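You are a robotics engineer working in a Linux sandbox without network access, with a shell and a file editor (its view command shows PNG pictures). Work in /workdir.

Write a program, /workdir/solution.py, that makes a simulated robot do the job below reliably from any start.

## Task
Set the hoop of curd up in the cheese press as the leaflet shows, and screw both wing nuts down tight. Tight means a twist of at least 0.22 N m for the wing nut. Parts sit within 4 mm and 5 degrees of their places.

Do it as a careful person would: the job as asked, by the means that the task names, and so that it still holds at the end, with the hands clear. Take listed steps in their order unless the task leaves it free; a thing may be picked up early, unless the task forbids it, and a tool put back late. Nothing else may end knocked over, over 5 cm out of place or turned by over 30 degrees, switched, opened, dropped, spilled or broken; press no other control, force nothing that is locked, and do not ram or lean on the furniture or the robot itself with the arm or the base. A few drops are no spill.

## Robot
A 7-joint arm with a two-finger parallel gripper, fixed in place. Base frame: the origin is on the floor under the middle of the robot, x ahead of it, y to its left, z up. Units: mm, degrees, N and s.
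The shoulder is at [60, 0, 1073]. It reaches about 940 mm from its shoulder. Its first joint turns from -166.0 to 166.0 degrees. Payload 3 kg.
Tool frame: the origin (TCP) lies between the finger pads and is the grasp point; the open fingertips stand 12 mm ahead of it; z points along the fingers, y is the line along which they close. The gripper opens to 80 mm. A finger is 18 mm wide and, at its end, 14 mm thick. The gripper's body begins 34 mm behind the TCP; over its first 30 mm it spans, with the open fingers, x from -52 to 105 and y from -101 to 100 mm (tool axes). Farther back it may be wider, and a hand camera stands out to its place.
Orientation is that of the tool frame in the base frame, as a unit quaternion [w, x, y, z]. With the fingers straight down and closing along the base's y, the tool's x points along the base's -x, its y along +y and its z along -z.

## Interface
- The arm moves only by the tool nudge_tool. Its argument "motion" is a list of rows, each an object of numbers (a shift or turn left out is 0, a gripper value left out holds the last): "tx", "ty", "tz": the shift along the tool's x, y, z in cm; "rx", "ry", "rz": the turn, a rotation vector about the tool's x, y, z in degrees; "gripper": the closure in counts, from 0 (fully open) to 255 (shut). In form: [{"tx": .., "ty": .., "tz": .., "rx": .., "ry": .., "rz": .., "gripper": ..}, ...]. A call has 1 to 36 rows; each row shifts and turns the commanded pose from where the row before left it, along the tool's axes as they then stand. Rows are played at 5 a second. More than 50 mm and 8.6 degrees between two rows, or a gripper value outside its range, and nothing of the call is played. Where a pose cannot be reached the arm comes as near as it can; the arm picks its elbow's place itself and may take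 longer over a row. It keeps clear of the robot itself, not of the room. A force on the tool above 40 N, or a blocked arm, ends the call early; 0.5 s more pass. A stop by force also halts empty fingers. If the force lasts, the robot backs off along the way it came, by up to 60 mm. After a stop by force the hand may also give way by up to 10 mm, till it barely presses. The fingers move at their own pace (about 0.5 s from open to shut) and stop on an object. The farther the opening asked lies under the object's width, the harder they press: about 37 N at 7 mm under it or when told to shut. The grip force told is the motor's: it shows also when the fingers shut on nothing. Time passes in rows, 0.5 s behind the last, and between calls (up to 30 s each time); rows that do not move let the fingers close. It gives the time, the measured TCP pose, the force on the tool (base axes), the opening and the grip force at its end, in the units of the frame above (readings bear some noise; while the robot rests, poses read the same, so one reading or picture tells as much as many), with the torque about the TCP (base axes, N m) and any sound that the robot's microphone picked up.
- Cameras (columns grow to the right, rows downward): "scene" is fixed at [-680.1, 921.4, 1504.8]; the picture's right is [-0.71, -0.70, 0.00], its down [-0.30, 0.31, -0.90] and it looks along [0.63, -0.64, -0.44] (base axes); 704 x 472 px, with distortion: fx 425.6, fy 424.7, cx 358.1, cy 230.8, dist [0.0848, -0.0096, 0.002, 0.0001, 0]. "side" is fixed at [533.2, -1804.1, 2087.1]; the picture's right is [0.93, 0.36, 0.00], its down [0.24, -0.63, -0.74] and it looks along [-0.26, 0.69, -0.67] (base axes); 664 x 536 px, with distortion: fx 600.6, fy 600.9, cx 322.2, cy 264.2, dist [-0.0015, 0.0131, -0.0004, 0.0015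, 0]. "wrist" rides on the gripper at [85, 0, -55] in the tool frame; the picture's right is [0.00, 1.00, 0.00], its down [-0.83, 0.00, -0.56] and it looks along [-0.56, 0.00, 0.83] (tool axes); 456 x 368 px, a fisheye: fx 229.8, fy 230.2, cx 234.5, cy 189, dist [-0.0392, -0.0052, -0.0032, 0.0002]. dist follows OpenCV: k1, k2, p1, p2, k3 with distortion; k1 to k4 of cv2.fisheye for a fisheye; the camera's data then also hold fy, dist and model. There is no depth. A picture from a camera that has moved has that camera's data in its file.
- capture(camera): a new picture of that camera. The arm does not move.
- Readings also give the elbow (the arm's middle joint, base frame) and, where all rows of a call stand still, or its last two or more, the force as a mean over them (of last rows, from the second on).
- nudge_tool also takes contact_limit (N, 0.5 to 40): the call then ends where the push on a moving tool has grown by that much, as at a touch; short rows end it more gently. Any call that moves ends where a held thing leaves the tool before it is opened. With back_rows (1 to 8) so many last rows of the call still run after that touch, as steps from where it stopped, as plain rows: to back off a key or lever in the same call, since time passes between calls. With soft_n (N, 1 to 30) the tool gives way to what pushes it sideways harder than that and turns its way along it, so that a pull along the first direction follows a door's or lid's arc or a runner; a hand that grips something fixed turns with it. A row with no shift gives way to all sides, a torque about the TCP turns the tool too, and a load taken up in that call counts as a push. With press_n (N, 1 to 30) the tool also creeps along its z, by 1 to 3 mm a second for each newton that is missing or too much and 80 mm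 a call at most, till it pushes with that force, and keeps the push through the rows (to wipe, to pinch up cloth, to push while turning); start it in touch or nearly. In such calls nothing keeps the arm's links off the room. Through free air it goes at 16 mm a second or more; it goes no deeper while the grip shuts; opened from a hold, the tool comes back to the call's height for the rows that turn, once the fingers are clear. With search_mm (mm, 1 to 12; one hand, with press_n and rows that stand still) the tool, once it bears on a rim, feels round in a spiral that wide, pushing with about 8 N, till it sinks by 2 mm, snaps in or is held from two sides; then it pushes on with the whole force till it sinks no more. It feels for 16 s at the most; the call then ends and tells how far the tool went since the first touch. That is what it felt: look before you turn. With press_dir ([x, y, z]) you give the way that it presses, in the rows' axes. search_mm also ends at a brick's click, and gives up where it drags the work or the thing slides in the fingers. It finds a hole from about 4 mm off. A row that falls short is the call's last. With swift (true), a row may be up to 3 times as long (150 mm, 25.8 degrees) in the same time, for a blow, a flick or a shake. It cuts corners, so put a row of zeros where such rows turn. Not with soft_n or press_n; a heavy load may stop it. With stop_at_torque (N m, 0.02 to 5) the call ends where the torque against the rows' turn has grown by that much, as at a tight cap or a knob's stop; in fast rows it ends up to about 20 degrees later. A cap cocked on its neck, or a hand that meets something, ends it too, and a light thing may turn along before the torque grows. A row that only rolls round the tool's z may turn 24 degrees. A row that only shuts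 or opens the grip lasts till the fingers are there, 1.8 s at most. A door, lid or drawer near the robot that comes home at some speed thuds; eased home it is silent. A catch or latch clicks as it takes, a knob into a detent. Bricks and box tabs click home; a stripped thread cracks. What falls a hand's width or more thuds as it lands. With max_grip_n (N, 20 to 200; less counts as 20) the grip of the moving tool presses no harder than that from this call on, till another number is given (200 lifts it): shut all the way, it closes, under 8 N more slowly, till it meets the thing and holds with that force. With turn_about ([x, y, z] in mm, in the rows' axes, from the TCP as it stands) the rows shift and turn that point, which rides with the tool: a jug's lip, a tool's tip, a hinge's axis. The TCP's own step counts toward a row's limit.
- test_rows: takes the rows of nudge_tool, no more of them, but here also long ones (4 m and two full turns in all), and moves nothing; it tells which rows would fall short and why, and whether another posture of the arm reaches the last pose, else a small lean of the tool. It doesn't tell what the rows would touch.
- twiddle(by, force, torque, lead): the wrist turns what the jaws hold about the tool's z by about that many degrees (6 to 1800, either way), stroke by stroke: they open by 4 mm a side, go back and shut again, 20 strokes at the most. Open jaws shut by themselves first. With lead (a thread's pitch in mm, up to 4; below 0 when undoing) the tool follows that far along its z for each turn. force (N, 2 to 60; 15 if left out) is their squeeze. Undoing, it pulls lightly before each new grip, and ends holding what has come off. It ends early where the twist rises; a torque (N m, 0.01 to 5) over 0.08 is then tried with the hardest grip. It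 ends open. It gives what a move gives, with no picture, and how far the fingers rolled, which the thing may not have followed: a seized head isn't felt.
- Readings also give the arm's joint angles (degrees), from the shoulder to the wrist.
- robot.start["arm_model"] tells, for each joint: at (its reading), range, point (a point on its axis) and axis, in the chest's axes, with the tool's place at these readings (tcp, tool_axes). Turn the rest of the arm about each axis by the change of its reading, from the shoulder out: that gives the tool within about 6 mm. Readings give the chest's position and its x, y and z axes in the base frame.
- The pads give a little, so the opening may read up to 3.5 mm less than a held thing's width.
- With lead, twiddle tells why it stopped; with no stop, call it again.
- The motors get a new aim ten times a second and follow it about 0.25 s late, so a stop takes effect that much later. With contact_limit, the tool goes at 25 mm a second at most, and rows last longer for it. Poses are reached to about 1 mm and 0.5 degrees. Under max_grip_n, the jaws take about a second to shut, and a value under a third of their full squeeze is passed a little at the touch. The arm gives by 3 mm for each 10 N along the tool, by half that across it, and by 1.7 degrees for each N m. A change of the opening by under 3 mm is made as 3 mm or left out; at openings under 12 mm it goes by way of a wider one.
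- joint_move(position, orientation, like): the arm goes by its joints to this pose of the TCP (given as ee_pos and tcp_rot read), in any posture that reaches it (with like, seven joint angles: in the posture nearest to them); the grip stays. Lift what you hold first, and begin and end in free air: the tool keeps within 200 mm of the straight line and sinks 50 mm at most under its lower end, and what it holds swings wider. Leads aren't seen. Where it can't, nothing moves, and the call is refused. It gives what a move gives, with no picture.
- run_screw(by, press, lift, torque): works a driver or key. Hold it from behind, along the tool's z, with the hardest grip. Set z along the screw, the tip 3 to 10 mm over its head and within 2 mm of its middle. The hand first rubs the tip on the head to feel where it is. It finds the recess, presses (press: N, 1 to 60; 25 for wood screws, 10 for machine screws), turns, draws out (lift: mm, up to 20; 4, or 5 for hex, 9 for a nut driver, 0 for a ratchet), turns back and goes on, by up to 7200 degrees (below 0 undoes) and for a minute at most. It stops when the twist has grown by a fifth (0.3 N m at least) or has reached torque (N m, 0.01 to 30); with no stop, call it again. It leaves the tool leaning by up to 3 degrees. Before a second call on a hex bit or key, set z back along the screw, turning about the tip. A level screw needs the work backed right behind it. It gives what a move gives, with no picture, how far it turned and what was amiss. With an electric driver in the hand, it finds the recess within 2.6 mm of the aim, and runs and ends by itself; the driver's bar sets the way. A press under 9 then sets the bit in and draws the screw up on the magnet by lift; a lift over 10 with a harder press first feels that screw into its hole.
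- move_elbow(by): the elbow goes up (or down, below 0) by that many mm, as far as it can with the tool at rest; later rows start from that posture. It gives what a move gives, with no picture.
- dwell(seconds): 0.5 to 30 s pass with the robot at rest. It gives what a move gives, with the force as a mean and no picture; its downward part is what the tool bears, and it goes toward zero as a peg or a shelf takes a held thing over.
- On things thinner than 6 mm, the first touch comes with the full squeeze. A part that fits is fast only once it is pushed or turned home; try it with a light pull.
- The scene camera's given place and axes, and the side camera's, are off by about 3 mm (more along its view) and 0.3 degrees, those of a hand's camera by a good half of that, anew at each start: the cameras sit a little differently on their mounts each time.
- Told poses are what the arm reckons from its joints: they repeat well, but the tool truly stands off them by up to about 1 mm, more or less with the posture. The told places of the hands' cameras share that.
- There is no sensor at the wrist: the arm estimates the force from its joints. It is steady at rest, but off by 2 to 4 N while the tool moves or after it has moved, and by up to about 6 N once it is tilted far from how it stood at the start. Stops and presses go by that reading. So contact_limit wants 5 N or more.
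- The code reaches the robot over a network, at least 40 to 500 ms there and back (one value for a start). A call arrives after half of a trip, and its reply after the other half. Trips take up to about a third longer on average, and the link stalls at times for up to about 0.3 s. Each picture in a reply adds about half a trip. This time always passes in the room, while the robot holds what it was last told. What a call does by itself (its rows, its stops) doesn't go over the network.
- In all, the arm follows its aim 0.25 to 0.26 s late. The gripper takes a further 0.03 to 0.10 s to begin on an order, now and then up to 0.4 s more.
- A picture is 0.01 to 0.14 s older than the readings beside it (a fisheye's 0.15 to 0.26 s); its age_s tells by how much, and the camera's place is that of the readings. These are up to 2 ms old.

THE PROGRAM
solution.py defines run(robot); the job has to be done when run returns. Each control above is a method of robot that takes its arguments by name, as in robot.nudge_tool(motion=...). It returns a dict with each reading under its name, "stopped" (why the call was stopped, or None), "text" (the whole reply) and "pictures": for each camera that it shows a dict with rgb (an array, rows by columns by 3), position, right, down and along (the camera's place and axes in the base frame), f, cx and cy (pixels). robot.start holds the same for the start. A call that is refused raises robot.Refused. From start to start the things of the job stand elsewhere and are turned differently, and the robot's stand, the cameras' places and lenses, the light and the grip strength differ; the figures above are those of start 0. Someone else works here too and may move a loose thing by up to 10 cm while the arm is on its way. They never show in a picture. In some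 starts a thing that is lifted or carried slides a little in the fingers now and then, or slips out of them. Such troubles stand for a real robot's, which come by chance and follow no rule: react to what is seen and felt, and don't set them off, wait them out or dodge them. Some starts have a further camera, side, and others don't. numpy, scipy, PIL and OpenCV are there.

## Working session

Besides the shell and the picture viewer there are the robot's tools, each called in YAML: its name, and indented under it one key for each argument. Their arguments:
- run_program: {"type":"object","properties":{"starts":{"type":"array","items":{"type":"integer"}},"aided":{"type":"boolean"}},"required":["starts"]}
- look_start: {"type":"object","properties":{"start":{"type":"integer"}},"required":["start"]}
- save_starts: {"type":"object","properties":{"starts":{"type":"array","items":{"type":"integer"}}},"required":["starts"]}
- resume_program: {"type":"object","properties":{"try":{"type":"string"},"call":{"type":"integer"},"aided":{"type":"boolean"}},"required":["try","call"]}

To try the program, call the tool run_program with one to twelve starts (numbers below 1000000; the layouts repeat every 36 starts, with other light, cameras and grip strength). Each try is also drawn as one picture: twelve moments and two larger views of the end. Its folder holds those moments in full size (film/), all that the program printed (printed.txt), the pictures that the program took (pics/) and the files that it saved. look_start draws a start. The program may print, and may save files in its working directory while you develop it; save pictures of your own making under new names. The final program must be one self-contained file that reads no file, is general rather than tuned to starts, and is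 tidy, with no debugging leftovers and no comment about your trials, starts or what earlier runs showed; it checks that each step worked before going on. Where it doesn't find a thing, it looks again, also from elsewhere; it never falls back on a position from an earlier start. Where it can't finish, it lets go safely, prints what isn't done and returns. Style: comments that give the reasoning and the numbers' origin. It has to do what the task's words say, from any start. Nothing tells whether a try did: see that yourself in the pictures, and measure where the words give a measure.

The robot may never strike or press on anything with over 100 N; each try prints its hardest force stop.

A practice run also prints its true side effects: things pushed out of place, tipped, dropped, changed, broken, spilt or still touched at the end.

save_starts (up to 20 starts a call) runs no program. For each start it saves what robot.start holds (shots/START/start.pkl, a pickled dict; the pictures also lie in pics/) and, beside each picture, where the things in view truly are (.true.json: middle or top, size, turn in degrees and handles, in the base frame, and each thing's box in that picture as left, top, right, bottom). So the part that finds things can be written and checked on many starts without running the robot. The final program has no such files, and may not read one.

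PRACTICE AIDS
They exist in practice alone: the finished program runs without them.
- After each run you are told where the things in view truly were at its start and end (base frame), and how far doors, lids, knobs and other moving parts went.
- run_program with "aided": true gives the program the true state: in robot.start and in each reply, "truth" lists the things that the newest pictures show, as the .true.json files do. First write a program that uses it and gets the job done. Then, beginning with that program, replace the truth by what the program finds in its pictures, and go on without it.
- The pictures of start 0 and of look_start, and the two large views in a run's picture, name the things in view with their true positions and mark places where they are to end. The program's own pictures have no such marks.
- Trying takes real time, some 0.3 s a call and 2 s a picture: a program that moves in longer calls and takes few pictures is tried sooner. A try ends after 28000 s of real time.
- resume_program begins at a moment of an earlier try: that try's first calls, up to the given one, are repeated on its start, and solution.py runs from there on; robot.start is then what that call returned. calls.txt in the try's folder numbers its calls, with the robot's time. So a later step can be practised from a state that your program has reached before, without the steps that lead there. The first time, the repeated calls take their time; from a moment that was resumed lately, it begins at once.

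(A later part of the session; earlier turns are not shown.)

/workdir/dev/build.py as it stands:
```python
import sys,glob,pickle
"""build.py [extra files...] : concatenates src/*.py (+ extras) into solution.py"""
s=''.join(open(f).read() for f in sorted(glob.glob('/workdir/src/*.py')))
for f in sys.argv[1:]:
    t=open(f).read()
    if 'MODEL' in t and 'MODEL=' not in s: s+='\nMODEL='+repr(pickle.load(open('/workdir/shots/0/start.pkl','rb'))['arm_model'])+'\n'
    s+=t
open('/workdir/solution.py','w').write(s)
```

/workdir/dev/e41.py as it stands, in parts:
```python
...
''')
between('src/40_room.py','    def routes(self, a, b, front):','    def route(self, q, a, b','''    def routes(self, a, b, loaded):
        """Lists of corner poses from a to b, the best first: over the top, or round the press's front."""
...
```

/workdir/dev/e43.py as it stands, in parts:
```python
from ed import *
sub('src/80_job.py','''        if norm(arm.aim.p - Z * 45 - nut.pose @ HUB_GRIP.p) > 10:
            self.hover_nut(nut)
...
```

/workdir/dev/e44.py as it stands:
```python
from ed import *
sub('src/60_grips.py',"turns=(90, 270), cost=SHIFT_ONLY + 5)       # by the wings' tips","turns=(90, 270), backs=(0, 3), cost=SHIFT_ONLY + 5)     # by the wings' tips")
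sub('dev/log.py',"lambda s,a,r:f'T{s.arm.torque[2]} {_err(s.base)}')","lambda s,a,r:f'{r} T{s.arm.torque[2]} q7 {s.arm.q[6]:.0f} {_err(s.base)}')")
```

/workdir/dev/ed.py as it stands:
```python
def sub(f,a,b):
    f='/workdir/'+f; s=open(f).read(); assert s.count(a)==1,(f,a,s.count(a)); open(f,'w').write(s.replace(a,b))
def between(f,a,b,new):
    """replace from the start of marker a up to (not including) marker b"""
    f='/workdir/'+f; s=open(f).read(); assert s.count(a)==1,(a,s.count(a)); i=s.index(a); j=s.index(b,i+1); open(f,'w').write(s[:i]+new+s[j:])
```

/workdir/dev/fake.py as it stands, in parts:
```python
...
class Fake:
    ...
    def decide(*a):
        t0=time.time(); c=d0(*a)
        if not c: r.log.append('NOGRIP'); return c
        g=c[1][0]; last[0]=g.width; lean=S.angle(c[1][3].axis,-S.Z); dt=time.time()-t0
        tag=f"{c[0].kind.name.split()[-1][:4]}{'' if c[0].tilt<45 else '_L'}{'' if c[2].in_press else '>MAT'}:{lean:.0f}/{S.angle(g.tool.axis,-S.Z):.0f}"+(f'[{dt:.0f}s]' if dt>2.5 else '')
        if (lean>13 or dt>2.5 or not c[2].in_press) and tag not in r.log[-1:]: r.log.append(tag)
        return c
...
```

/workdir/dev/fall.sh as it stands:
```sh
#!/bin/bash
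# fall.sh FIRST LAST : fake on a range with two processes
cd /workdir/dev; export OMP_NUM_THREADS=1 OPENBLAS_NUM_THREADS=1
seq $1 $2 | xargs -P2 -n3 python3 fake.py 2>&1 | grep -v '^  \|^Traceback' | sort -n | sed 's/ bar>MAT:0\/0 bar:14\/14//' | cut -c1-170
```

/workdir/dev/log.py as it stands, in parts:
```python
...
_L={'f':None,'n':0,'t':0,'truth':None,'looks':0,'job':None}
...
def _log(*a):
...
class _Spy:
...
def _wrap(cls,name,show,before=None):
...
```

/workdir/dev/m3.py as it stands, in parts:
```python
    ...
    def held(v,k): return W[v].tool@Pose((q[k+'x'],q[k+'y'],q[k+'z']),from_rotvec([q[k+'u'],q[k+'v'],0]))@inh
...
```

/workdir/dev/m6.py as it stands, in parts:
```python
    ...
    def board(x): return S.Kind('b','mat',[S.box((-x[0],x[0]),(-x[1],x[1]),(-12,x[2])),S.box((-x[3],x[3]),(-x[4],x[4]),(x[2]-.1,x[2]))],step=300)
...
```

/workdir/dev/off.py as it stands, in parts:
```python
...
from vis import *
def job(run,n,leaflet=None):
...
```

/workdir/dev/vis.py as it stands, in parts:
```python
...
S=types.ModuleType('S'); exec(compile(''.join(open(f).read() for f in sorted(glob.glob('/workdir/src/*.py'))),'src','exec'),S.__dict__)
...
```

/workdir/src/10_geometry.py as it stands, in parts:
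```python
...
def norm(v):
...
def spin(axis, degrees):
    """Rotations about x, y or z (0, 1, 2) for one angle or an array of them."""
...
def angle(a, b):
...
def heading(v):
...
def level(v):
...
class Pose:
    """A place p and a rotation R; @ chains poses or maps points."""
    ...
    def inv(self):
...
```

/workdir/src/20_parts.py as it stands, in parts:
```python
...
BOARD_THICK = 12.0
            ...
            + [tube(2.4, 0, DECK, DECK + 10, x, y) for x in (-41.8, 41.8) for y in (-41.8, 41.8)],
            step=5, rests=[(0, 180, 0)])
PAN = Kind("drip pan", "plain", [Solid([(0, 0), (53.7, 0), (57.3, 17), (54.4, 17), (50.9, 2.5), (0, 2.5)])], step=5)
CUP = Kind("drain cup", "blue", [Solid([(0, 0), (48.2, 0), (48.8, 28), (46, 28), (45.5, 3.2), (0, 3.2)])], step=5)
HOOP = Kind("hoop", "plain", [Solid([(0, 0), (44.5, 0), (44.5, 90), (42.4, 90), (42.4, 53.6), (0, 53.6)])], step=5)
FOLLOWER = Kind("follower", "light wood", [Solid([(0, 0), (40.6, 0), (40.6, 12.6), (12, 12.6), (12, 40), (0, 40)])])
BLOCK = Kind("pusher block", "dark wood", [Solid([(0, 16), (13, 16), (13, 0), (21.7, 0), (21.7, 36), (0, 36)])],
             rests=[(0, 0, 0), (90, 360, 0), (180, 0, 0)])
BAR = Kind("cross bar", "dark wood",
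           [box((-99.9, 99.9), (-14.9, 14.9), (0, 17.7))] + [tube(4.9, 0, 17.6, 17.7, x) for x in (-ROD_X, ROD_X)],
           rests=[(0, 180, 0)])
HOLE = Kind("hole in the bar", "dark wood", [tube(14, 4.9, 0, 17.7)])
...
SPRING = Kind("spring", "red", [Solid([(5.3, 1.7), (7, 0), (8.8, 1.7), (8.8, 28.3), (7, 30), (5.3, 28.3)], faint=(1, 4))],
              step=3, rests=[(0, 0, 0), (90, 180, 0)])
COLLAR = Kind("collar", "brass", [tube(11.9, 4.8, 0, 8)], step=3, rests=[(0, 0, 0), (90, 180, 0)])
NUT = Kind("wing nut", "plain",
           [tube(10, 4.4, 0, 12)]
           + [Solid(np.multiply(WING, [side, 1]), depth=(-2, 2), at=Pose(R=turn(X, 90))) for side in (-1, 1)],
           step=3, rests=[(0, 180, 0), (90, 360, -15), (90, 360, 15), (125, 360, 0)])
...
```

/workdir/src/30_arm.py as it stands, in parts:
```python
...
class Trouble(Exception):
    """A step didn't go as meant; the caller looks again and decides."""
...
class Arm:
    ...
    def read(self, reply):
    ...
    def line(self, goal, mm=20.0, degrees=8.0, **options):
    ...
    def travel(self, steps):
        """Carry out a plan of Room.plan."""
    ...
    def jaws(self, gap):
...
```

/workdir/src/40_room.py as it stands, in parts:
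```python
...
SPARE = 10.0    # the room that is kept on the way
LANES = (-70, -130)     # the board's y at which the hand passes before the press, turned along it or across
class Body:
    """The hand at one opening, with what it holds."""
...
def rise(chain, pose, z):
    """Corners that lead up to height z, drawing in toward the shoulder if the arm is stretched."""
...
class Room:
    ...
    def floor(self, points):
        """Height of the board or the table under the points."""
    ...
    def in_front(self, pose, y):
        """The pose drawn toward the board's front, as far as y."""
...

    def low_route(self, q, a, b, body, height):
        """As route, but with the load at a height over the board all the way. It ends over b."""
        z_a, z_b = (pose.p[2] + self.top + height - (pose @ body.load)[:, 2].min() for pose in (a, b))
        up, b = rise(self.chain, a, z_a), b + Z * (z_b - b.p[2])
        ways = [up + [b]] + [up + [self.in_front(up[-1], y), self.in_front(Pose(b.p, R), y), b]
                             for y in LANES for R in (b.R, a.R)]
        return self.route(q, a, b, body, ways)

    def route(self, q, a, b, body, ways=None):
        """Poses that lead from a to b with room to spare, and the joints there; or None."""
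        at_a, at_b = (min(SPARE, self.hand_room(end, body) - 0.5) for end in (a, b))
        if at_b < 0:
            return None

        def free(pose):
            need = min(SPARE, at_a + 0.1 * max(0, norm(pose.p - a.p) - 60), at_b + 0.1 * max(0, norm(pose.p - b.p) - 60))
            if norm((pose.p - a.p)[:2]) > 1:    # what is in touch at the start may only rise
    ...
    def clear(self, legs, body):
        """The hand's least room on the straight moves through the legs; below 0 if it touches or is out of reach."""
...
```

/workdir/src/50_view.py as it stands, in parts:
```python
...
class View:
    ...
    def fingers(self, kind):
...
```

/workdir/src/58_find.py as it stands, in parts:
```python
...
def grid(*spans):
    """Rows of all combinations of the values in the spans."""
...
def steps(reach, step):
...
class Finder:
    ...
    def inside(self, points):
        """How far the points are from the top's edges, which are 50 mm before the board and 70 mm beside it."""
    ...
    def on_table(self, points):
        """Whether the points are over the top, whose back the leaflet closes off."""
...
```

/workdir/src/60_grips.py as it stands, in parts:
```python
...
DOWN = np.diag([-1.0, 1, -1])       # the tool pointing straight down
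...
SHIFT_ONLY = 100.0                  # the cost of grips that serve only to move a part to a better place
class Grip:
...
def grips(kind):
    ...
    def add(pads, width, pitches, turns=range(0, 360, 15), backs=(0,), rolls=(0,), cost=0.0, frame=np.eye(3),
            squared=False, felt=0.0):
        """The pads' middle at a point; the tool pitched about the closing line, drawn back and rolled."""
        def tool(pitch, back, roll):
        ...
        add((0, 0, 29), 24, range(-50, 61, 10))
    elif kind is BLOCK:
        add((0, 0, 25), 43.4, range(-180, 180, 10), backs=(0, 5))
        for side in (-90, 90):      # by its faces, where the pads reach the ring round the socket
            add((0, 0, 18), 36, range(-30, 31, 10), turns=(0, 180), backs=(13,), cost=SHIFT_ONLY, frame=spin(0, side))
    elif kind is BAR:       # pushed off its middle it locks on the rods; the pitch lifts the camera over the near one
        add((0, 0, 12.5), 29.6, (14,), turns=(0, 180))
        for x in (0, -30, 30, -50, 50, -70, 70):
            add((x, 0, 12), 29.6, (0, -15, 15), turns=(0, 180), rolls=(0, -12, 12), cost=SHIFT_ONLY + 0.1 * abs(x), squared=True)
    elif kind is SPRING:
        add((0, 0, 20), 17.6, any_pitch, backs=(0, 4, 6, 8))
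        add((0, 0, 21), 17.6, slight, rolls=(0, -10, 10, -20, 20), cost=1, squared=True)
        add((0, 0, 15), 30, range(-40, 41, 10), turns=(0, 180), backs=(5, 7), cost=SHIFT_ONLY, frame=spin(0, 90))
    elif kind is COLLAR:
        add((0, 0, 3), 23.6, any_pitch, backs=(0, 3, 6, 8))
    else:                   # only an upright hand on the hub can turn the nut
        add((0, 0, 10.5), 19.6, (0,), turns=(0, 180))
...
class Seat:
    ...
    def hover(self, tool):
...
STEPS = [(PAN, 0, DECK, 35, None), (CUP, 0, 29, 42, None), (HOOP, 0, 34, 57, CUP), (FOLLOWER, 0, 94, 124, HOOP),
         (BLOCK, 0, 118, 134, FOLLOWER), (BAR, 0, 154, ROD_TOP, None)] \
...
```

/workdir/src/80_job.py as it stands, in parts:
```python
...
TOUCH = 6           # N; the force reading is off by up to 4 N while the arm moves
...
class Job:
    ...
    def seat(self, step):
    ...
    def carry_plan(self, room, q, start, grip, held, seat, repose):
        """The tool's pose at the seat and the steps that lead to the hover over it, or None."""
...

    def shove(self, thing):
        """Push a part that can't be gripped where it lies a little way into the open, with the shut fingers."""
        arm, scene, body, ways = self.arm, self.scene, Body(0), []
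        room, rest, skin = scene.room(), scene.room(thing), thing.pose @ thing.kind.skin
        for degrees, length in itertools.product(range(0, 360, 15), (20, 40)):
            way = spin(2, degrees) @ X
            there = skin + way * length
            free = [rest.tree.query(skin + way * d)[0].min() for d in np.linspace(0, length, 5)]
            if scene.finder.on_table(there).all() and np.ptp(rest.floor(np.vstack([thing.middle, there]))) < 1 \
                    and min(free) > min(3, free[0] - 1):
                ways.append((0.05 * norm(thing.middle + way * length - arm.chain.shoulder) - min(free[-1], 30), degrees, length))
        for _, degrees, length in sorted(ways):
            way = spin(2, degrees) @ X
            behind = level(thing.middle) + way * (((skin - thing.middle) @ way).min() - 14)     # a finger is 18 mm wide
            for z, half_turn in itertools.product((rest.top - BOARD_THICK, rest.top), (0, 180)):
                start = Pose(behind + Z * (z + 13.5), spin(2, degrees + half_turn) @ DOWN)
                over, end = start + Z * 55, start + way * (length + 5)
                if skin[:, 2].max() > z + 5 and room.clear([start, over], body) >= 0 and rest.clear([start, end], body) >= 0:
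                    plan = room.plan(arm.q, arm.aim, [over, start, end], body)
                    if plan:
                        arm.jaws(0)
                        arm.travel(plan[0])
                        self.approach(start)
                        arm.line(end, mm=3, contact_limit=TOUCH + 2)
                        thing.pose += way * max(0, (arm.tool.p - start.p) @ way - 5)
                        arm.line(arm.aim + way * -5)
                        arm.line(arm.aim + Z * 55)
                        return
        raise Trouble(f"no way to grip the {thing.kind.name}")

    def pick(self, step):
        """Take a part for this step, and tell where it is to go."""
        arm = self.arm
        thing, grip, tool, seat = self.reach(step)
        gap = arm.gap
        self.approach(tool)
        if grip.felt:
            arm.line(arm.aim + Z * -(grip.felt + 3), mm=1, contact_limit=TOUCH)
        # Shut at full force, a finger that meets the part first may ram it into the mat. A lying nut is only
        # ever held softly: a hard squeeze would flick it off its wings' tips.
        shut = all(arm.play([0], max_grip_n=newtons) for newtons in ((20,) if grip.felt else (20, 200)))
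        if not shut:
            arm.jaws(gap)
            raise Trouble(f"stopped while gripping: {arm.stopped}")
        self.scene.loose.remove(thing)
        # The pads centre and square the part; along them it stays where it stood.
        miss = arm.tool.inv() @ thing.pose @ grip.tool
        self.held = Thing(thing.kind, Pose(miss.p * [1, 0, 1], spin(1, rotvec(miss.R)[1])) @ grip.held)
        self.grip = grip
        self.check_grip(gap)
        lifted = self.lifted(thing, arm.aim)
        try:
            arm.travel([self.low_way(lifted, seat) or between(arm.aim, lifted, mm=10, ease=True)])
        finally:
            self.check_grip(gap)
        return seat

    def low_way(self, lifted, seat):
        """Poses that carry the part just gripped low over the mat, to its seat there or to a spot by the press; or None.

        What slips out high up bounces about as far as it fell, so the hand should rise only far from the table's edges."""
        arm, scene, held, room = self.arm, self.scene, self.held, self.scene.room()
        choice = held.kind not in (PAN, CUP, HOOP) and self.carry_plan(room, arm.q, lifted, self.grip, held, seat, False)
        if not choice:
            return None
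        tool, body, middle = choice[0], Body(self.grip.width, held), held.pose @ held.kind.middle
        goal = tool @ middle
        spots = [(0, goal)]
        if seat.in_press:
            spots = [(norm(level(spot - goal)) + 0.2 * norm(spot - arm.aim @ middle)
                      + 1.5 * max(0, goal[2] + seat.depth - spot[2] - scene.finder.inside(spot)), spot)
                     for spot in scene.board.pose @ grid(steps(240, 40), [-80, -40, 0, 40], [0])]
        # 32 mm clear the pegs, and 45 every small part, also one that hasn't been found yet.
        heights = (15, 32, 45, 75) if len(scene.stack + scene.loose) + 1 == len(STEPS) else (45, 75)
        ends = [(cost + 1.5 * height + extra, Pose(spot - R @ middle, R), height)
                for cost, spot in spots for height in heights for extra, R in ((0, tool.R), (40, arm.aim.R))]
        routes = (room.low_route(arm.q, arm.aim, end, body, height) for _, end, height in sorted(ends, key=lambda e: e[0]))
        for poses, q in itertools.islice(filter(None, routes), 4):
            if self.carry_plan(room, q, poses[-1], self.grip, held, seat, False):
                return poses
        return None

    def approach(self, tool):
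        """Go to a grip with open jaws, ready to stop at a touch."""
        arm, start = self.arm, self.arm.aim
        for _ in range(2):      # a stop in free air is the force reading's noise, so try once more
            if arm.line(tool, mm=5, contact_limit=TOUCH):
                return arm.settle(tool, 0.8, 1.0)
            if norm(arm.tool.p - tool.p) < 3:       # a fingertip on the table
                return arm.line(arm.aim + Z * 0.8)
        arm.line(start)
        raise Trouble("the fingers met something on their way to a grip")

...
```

```bash
cd /workdir && cat > /tmp/e4.py <<'EOF'
import sys; sys.path.insert(0,'/workdir/dev')
from ed import sub, between
between('src/40_room.py','    def low_route(','    def route(self','''    def low_route(self, q, a, b, body):
        """As route, but with the load no higher than it is at b."""
        up = rise(self.chain, a, a.p[2] + (b @ body.load)[:, 2].min() - (a @ body.load)[:, 2].min())
        lanes = [[self.in_front(up[-1], y), self.in_front(Pose(b.p, R), y)] for y in LANES for R in (b.R, a.R)]
        return self.route(q, a, b, body, [up + via + [b] for via in [[]] + lanes])

''')
between('src/80_job.py','        tool, body, middle = choice[0]','    def approach(','''        tool, body, middle = choice[0], Body(self.grip.width, held), held.pose @ held.kind.middle
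        goal = seat.hover(tool) @ middle
        spots = [(0, goal)]
        if seat.in_press:
            spots = [(norm(level(spot - goal)) + 0.2 * norm(spot - arm.aim @ middle)
                      + 1.5 * max(0, goal[2] - spot[2] - scene.finder.inside(spot)), spot)
                     for spot in scene.board.pose @ grid(steps(240, 40), [-80, -40, 0, 40], [0])]
        # 32 mm clear the pegs, and 45 every small part, also one that hasn't been found yet.
        heights = (15, 32, 45, 75) if len(scene.stack + scene.loose) + 1 == len(STEPS) else (45, 75)
        ends = [(cost + 1.5 * height + extra, Pose(level(spot - R @ middle) + Z * (room.top + height - (body.load @ R[2]).min()), R))
                for cost, spot in spots for height in heights for extra, R in ((0, tool.R), (40, arm.aim.R))]
        routes = (room.low_route(arm.q, arm.aim, end, body) for _, end in sorted(ends, key=lambda e: e[0])
                  if not seat.in_press or room.clear([end, end + Z * 130], body) >= SPARE)
        for poses, q in itertools.islice(filter(None, routes), 3):
            if self.carry_plan(room, q, poses[-1], self.grip, held, seat, False):
                return poses
        return None

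''')
between('src/80_job.py','    def shove(','    def pick(','''    def shoves(self, thing):
        """(heading, length) of the pushes that keep a part on level ground, those that end in the open first."""
        scene, rest, skin, found = self.scene, self.scene.room(thing), thing.pose @ thing.kind.skin, []
        headings = range(0, 360, 15)
        if thing.kind is BAR:       # it would swing round unless it is pushed along or squarely across
            headings = heading(thing.pose.R[:, 0]) + np.array([90, 270] if thing.tilt > 45 else [0, 90, 180, 270])
        for degrees, length in itertools.product(headings, (20, 40, 80)):
            way = spin(2, degrees) @ X
            there, middle = skin + way * length, thing.middle + way * length
            free = [rest.tree.query(skin + way * d)[0].min() for d in np.arange(0, length + 1, 10)]
            if scene.finder.on_table(there).all() and np.ptp(rest.floor(np.vstack([thing.middle, there]))) < 1 \\
                    and min(free) > min(3, free[0] - 1):
                roomy = min(free[-1], 30) + 0.3 * min(rest.tree.query(middle + Z * 90)[0], 120)     # for fingers and hand
                found.append((0.05 * norm(middle - self.arm.chain.shoulder) + 0.1 * length - roomy, degrees, length))
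        return [f[1:] for f in sorted(found)]

    def shove(self, thing):
        """Push a part that can't be gripped as it lies, with the shut fingers. A bar on its side is pushed over."""
        arm, body, skin = self.arm, Body(0), thing.pose @ thing.kind.skin
        room, rest = self.scene.room(), self.scene.room(thing)
        grounds = [skin[:, 2].max() - 8] if thing.kind is BAR and thing.tilt > 45 else [rest.top - BOARD_THICK, rest.top]
        for (degrees, length), lean, z, yaw in itertools.product(self.shoves(thing), (0, 20, -20), grounds, (0, 180, 90, 270)):
            way = spin(2, degrees) @ X
            # The shut fingers reach 9 mm from their middle one way, and up to 21 the other.
            behind = level(thing.middle) + way * (((skin - thing.middle) @ way).min() - (26 if yaw % 180 else 14))
            start = Pose(behind + Z * (z + 1.5 + 0.16 * abs(lean)), spin(2, degrees + yaw) @ DOWN @ spin(1, lean)) @ Pose(Z * -12)
            over, end = start + Z * 55, start + way * (length + 5)
            if skin[:, 2].max() > z + 7 and room.clear([start, over], body) >= 0 \\
                    and rest.clear([start, end, end + Z * 55], body) >= 0:
                plan = room.plan(arm.q, arm.aim, [over, start, end], body)
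                if plan:
                    arm.jaws(0)
                    arm.travel(plan[0])
                    self.approach(start)
                    arm.line(end, mm=3, contact_limit=TOUCH + 2)
                    thing.pose += way * max(0, (arm.tool.p - start.p) @ way - 5)
                    arm.line(arm.aim + way * -5)
                    arm.line(arm.aim + Z * 55)
                    return
        raise Trouble(f"no way to grip the {thing.kind.name}")

''')
sub('src/60_grips.py','''            add((x, 0, 12), 29.6, (0, -15, 15), turns=(0, 180), rolls=(0, -12, 12), cost=SHIFT_ONLY + 0.1 * abs(x), squared=True)''','''            add((x, 0, 12), 29.6, (0, -15, 15), turns=(0, 180), backs=(0, 4, 9), rolls=(0, -12, 12),
                cost=SHIFT_ONLY + 0.1 * abs(x), squared=True)''')
sub('src/20_parts.py','''           rests=[(0, 180, 0)])
HOLE''','''           rests=[(0, 180, 0), (90, 180, 0)])
HOLE''')
EOF
python3 /tmp/e4.py; python3 dev/build.py; cd dev; (OMP_NUM_THREADS=1 V=1 python3 fake.py 23 & OMP_NUM_THREADS=1 python3 fake.py 19 10 16; wait); grep -n "decide\|relocate\|shove\|TROUBLE" ../runs/034_start161/log.txt | sed -n 12,30p | cut -c1-150;  grep -n "decide\|relocate\|shove\|TROUBLE" ../runs/034_start174/log.txt | sed -n 12,30p | cut -c1-150
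```

```text
   low foll True [240.  96.  20.] -> [160.  40.  52.] 8 40 0.3s
   low bloc True [280. -10.  18.] -> [160.  40.  50.] 9 -10 0.3s
   low bar False [  40. -100.    9.] -> [-200.  -65.   54.] 17 -130 0.2s
   low bar True [-200.  -65.    9.] -> [-200.   -0.   54.] 7 -65 0.4s
   low spri True [ 124. -146.   15.] -> [200.   0.  47.] 10 -146 0.5s
   low spri True [354. 105.   3.] -> [-160.  -40.   47.] 35 -130 0.4s
   low coll True [150. -35.  16.] -> [200.  40.  49.] 8 -35 0.3s
   low coll True [205. -35.  16.] -> [-160.  -40.   36.] 24 -130 0.4s
   low nut True [257. -98.  12.] -> [200.   0.  44.] 9 -98 0.6s
   low nut True [360. -58.  -0.] -> [-200.   40.   27.] 32 -130 1.7s
23 ok sim552 cpu14 bar>MAT:0/0 bar:14/14
19 ok sim575 cpu20 cup:0/0[7s] bar>MAT:0/0 bar:14/14 spri:20/20 nut>MAT:0/0
10 ok sim565 cpu15 bar>MAT:0/0 bar:14/14 spri_L:30/120 JM
16 ok sim561 cpu19 bar>MAT:0/0 bar:14/14 spri_L:0/90[8s]
65:[ 117  175.0] relocate cross bar tilt0.0 at[518.6 217.  760.7] moved 1.5 
68:[ 123  184.5] check_grip TROUBLE the cross bar isn't in the fingers
69:[ 123  184.5] put_in TROUBLE the cross bar isn't in the fingers
79:[ 136  201.5] decide cross bar tilt0 at[ -81.2 -129.2    8.7] lean14 pitch14 cost1.1 gap47 press=True steps1 
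80:[ 140  209.4] relocate cross bar tilt0.0 at[411.8 281.7 760.7] moved 1.5 
83:[ 146  220.5] check_grip TROUBLE the cross bar isn't in the fingers
91:[ 157  236.1] put_in TROUBLE the cross bar isn't in the fingers
101:[ 170  252.1] decide None 
102:[ 182  273.8] relocate cross bar tilt0.0 at[534.6 284.7 760.3] moved 0.7 
103:[ 182  273.8] decide None 
104:[ 182  273.8] shove TROUBLE no way to grip the cross bar
105:[ 182  273.8] pick TROUBLE no way to grip the cross bar
106:[ 182  273.8] put_in TROUBLE no way to grip the cross bar
116:[ 195  291.9] decide None 
117:[ 207  313.1] relocate cross bar tilt0.0 at[534.5 284.8 760.3] moved 0.9 
118:[ 207  313.1] decide None 
119:[ 207  313.1] shove TROUBLE no way to grip the cross bar
120:[ 207  313.1] pick TROUBLE no way to grip the cross bar
121:[ 207  313.1] put_in TROUBLE no way to grip the cross bar
62:[ 120  183.3] relocate pusher block tilt0.0 at[802.4 288.3 769.8] moved 2.6 
71:[ 134  203.4] decide cross bar tilt0 at[ 39.9 -99.6   8.9] lean0 pitch0 cost105.0 gap47 press=False steps1 
72:[ 138  208.4] relocate cross bar tilt0.1 at[591.4 285.1 761. ] moved 2.4 
75:[ 144  217.5] check_grip TROUBLE the cross bar isn't in the fingers
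76:[ 144  217.5] put_in TROUBLE the cross bar isn't in the fingers
85:[ 157  234.0] decide None 
86:[ 169  255.7] relocate cross bar tilt0.7 at[551.9 229.7 748.4] moved 0.8 
87:[ 169  255.7] decide None 
88:[ 175  272.0] shove to [  34.4 -172.7   -3.5] 
89:[ 187  286.0] relocate cross bar tilt0.4 at[550.  229.1 747.4] moved 18.3 
90:[ 187  286.0] decide None 
91:[ 187  286.0] shove TROUBLE no way to grip the cross bar
92:[ 187  286.0] pick TROUBLE no way to grip the cross bar
93:[ 187  286.0] put_in TROUBLE no way to grip the cross bar
102:[ 200  303.9] decide None 
103:[ 212  327.1] relocate cross bar tilt0.5 at[549.4 228.6 748.2] moved 4.0 
104:[ 212  327.1] decide None 
105:[ 212  327.1] shove TROUBLE no way to grip the cross bar
106:[ 212  327.1] pick TROUBLE no way to grip the cross bar
```

```bash
cd /workdir/dev && ls ../runs/034_start161/L01[78]* ../runs/034_start174/L01[68]* ../runs/034_start119/L02[01]*; cat > /tmp/sh.py <<'EOF'
import sys; sys.path.insert(0,'/workdir/dev'); sys.argv=['x']
exec(open('/workdir/dev/fake.py').read())
from off import job
def go(run,n,k):
    j=job(run,n); r=Fake(0); r.log=[]; r.T=j.arm.tool; r.q=j.arm.q; r.gap=j.arm.gap; r.width=lambda:0; j.arm.robot=r
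    t=[t for t in j.scene.loose if t.kind is S.STEPS[k][0]][0]; B=j.scene.board.pose.inv()
    for i in range(4):
        t0=time.time(); c=j.decide([t],S.STEPS[k]); print(run,'at',(B@t.middle).round(),round(S.heading(B.R@t.pose.R[:,0])),'decide',c and (c[1][0].cost,c[2].in_press,(B@c[1][3].p).round()),f'{time.time()-t0:.0f}s')
        if c: break
        t0=time.time(); j.shove(t); print('  shoved',(B@t.middle).round(),'lean',round(S.angle(r.T.axis,-S.Z)),f'{time.time()-t0:.0f}s')
import glob
for run,n in (('034_start161',182),('034_start174',169),('034_start174',187)):
    n=max(int(f[-8:-4]) for f in glob.glob(f'/workdir/runs/{run}/L*.pkl') if int(f[-8:-4])<=n)
    try: go(run,n,5)
    except S.Trouble as e: print('TROUBLE',e)
EOF
OMP_NUM_THREADS=1 python3 /tmp/sh.py
```

```text
../runs/034_start119/L0200.pkl
../runs/034_start119/L0203.pkl
../runs/034_start119/L0206.pkl
../runs/034_start119/L0212.pkl
../runs/034_start119/L0218.pkl
../runs/034_start161/L0170.pkl
../runs/034_start161/L0174.pkl
../runs/034_start161/L0178.pkl
../runs/034_start161/L0182.pkl
../runs/034_start161/L0187.pkl
../runs/034_start174/L0161.pkl
../runs/034_start174/L0165.pkl
../runs/034_start174/L0169.pkl
../runs/034_start174/L0183.pkl
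../runs/034_start174/L0187.pkl
034_start161 at [  3. -41.   9.] -179 decide None 1s
  shoved [ 23. -40.   9.] lean 20 0s
034_start161 at [ 23. -40.   9.] -179 decide None 1s
TROUBLE no way to grip the cross bar
034_start174 at [  53. -168.   -3.] 178 decide (104.5, False, array([  53., -168.,   13.])) 0s
034_start174 at [  34. -173.   -3.] 178 decide (104.5, False, array([  34., -173.,   13.])) 0s
```

```bash
cd /workdir/dev && cat > /tmp/sh2.py <<'EOF'
import sys; sys.path.insert(0,'/workdir/dev'); sys.argv=['x']
from off import *
j=job('034_start161',182); t=[t for t in j.scene.loose if t.kind is S.BAR][0]; B=j.scene.board.pose.inv()
print([(round(d-S.heading(j.scene.board.pose.R[:,0]))%360,l) for d,l in j.shoves(t)])
rest=j.scene.room(t); skin=t.pose@t.kind.skin
for s in (1,-1): print([round(rest.tree.query(skin+s*t.pose.R[:,0]*d)[0].min(),1) for d in range(0,81,10)])
for x in j.scene.loose+j.scene.press: print(x.kind.name,(B@x.middle).round(),round(S.heading(B.R@x.pose.R[:,0]),1))
EOF
python3 /tmp/sh2.py
```

```text
[(271, 40), (271, 20), (271, 80), (181, 80), (181, 40), (181, 20), (1, 20)]
[np.float64(2.2), np.float64(2.3), np.float64(2.5), np.float64(2.7), np.float64(2.8), np.float64(3.0), np.float64(3.1), np.float64(3.3), np.float64(3.5)]
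[np.float64(2.2), np.float64(2.0), np.float64(1.8), np.float64(2.0), np.float64(0.4), np.float64(0.4), np.float64(0.4), np.float64(0.2), np.float64(0.4)]
cross bar [  3. -41.   9.] -178.7
spring [250. -57.  15.] 45.1
spring [ 295. -116.   15.] 45.1
collar [206. -35.  16.] 45.1
collar [151. -35.  16.] 45.1
wing nut [365.  95.  -0.] 145.2
wing nut [ 200. -100.   12.] 179.5
press base [  1.  39. 110.] -179.7
drip pan [-0. 39. 33.] 120.8
drain cup [ 1. 39. 43.] -119.4
hoop [ 1. 39. 79.] 46.6
follower [  1.  39. 113.] 30.8
pusher block [ -0.  40. 136.] 119.7
```

```bash
cd /workdir && cat >> dev/log.py <<'EOF'
_wrap(Job,'low_way',lambda s,a,r:None if s.held.kind in(PAN,CUP,HOOP) else 'None' if not r else f'{len(r)} rows to {s.scene.board.pose.inv()@(r[-1]@s.held.pose@s.held.kind.middle)}')
_wrap(Job,'free_hand',lambda s,a,r:None,lambda s,a:_log('free_hand at',s.scene.board.pose.inv()@s.arm.tool.p))
EOF
cat > dev/drop.py <<'EOF'


# ---- DEV: let go of parts on the way, to practise the recovery (not part of the solution)
_D={'n':None,'left':3,'rng':None}
def _arm_drop(job,a):
    if _D['rng'] is None: _D['rng']=np.random.default_rng(int(abs(job.scene.board.pose.p[:2]).sum()*1000))
    p={FOLLOWER:.25,BLOCK:.25,BAR:.3,SPRING:.4,COLLAR:.4,NUT:.4}.get(job.held.kind,0)
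    _D['n']=int(_D['rng'].integers(4,42)) if _D['left'] and _D['rng'].random()<p else None
_wrap(Job,'low_way',lambda s,a,r:None,_arm_drop)
_wrap(Job,'look_at_held',lambda s,a,r:None,lambda s,a:_D.update(n=None))
_ga=_Spy.__getattr__
def _ga2(s,k):
    g=_ga(s,k)
    if k!='nudge_tool': return g
    def h(motion,**a):
        job=_L['job']
        if _D['n'] is None or not job.held: _D['n']=None; return g(motion=motion,**a)
        if _D['n']>=len(motion): _D['n']-=len(motion); return g(motion=motion,**a)
        k=_D['n']; motion=[dict(r) for r in motion[:k+2]]; motion[k]['gripper']=int(255*(1-min(80,job.grip.width+8)/80)); _D['n']=None; _D['left']-=1
        rep=dict(g(motion=motion,**a)); rep['stopped']='test drop'; _log('DROP',job.held.kind.name,'at',job.scene.board.pose.inv()@np.array(rep['ee_pos'])); return rep
    return h
_Spy.__getattr__=_ga2
EOF
python3 dev/build.py; time dev/fall.sh 0 23
```

```text
0 ok sim557 cpu20 spri:20/20 nolow:spri
1 ok sim570 cpu14 foll:50/50 JM spri:20/20 JM
2 ok sim608 cpu25 foll>MAT:44/50 JM JM JM spri_L:0/90[9s] nut>MAT:0/0
3 ok sim585 cpu20 spri:30/30 JM nut>MAT:10/10
4 ok sim579 cpu26 pan:12/12[9s] JM JM JM nolow:nut low[5s] JM
5 ok sim550 cpu17 spri:14/14[3s]
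6 ok sim576 cpu14 foll:30/40 nolow:foll JM bar>MAT:0/0 nolow:bar bar:14/14 JM JM JM
7 ok sim550 cpu55 bar:14/14 spri:20/20[41s] JM JM
8 ok sim554 cpu21 cup:0/0[6s] spri:30/30[3s]
9 ok sim576 cpu24 spri_L:10/100[7s] nut>MAT:20/20
10 ok sim565 cpu16 spri_L:30/120 JM
11 ok sim643 cpu29 spri:40/40[13s] spri:30/30 nut>MAT:10/10 JM nut_L>MAT:10/80 INSP3 nut_L>MAT:10/80
12 ok sim554 cpu13 spri:20/20 JM
13 ok sim601 cpu22 cup:0/0[6s] foll:25/40 JM nolow:foll JM nut>MAT:10/10[3s] JM nolow:nut
14 ok sim572 cpu43 spri:30/30[31s] nut>MAT:0/0
15 ok sim563 cpu22 cup:0/0[6s] foll:17/20 spri:30/30 spri:20/20 JM
16 ok sim561 cpu20 spri_L:0/90[9s]
17 ok sim574 cpu10 JM nut>MAT:20/20
18 ok sim574 cpu14 spri:30/30 JM nut>MAT:0/0
19 ok sim575 cpu18 cup:0/0[6s] spri:20/20 nut>MAT:0/0
20 ok sim557 cpu17 spri:10/10[3s] JM nolow:spri JM
21 ok sim608 cpu13 JM nut_L>MAT:10/80 INSP3 nut_L>MAT:10/80
22 ok sim584 cpu20 spri_L:0/90[8s] nut>MAT:0/0 JM
23 ok sim552 cpu12
real	4m17.741s
user	8m25.246s
sys	0m2.177s
```

```bash
cd /workdir && python3 - <<'EOF'
import sys; sys.path.insert(0,'/workdir/dev')
from ed import sub, between
sub('src/80_job.py','''        choice = held.kind not in (PAN, CUP, HOOP) and self.carry_plan(room, arm.q, lifted, self.grip, held, seat, False)
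        if not choice:
            return None
''','''        for repose in (False, True) if held.kind not in (PAN, CUP, HOOP) else ():
            choice = self.carry_plan(room, arm.q, lifted, self.grip, held, seat, repose)
            if choice:
                break
        else:
            return None
''')
sub('src/80_job.py','poses[-1], self.grip, held, seat, False):','poses[-1], self.grip, held, seat, repose):')
EOF
cat >> dev/drop.py <<'EOF'
Job.run_down=lambda s,n:None
Job.tighten=lambda s,n:0
EOF
python3 dev/build.py; dev/fall.sh 24 35; python3 dev/build.py dev/log.py dev/drop.py; python3 -c "
import ast;ast.parse(open('/workdir/solution.py').read())"
```

```text
24 ok sim606 cpu14 JM spri:20/20 nut_L>MAT:10/80 INSP3 nut_L>MAT:10/80
25 ok sim574 cpu15 cup:0/0[5s] JM JM
26 ok sim550 cpu17 cup:0/0[6s] foll:36/40 JM spri:20/20
27 ok sim604 cpu13 spri_L:40/130 JM nut>MAT:22/22
28 ok sim542 cpu12 JM bar:14/14
29 ok sim602 cpu19 foll>MAT:42/50 JM bar>MAT:0/0 JM bar:14/14 spri:40/40[7s] spri:40/40
30 ok sim577 cpu22 foll:40/40 nolow:foll JM spri_L:0/90[5s] nut>MAT:20/20
31 ok sim593 cpu15 foll:35/40 JM nut>MAT:10/10
32 ok sim561 cpu15 spri_L:0/90[3s] JM
33 ok sim657 cpu23 bloc_L>MAT:33/120 INSP3 bloc_L>MAT:33/120 nolow:bloc bloc_L:50/40 INSP3 bloc_L:50/40 bar>MAT:0/0 JM bar:14/14 spri:30/30[5s] nut>MAT:0/0 JM
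34 ok sim580 cpu29 foll:18/20 nolow:spri low[14s] JM JM JM
35 ok sim590 cpu14 foll:40/40 JM nut>MAT:20/20
```

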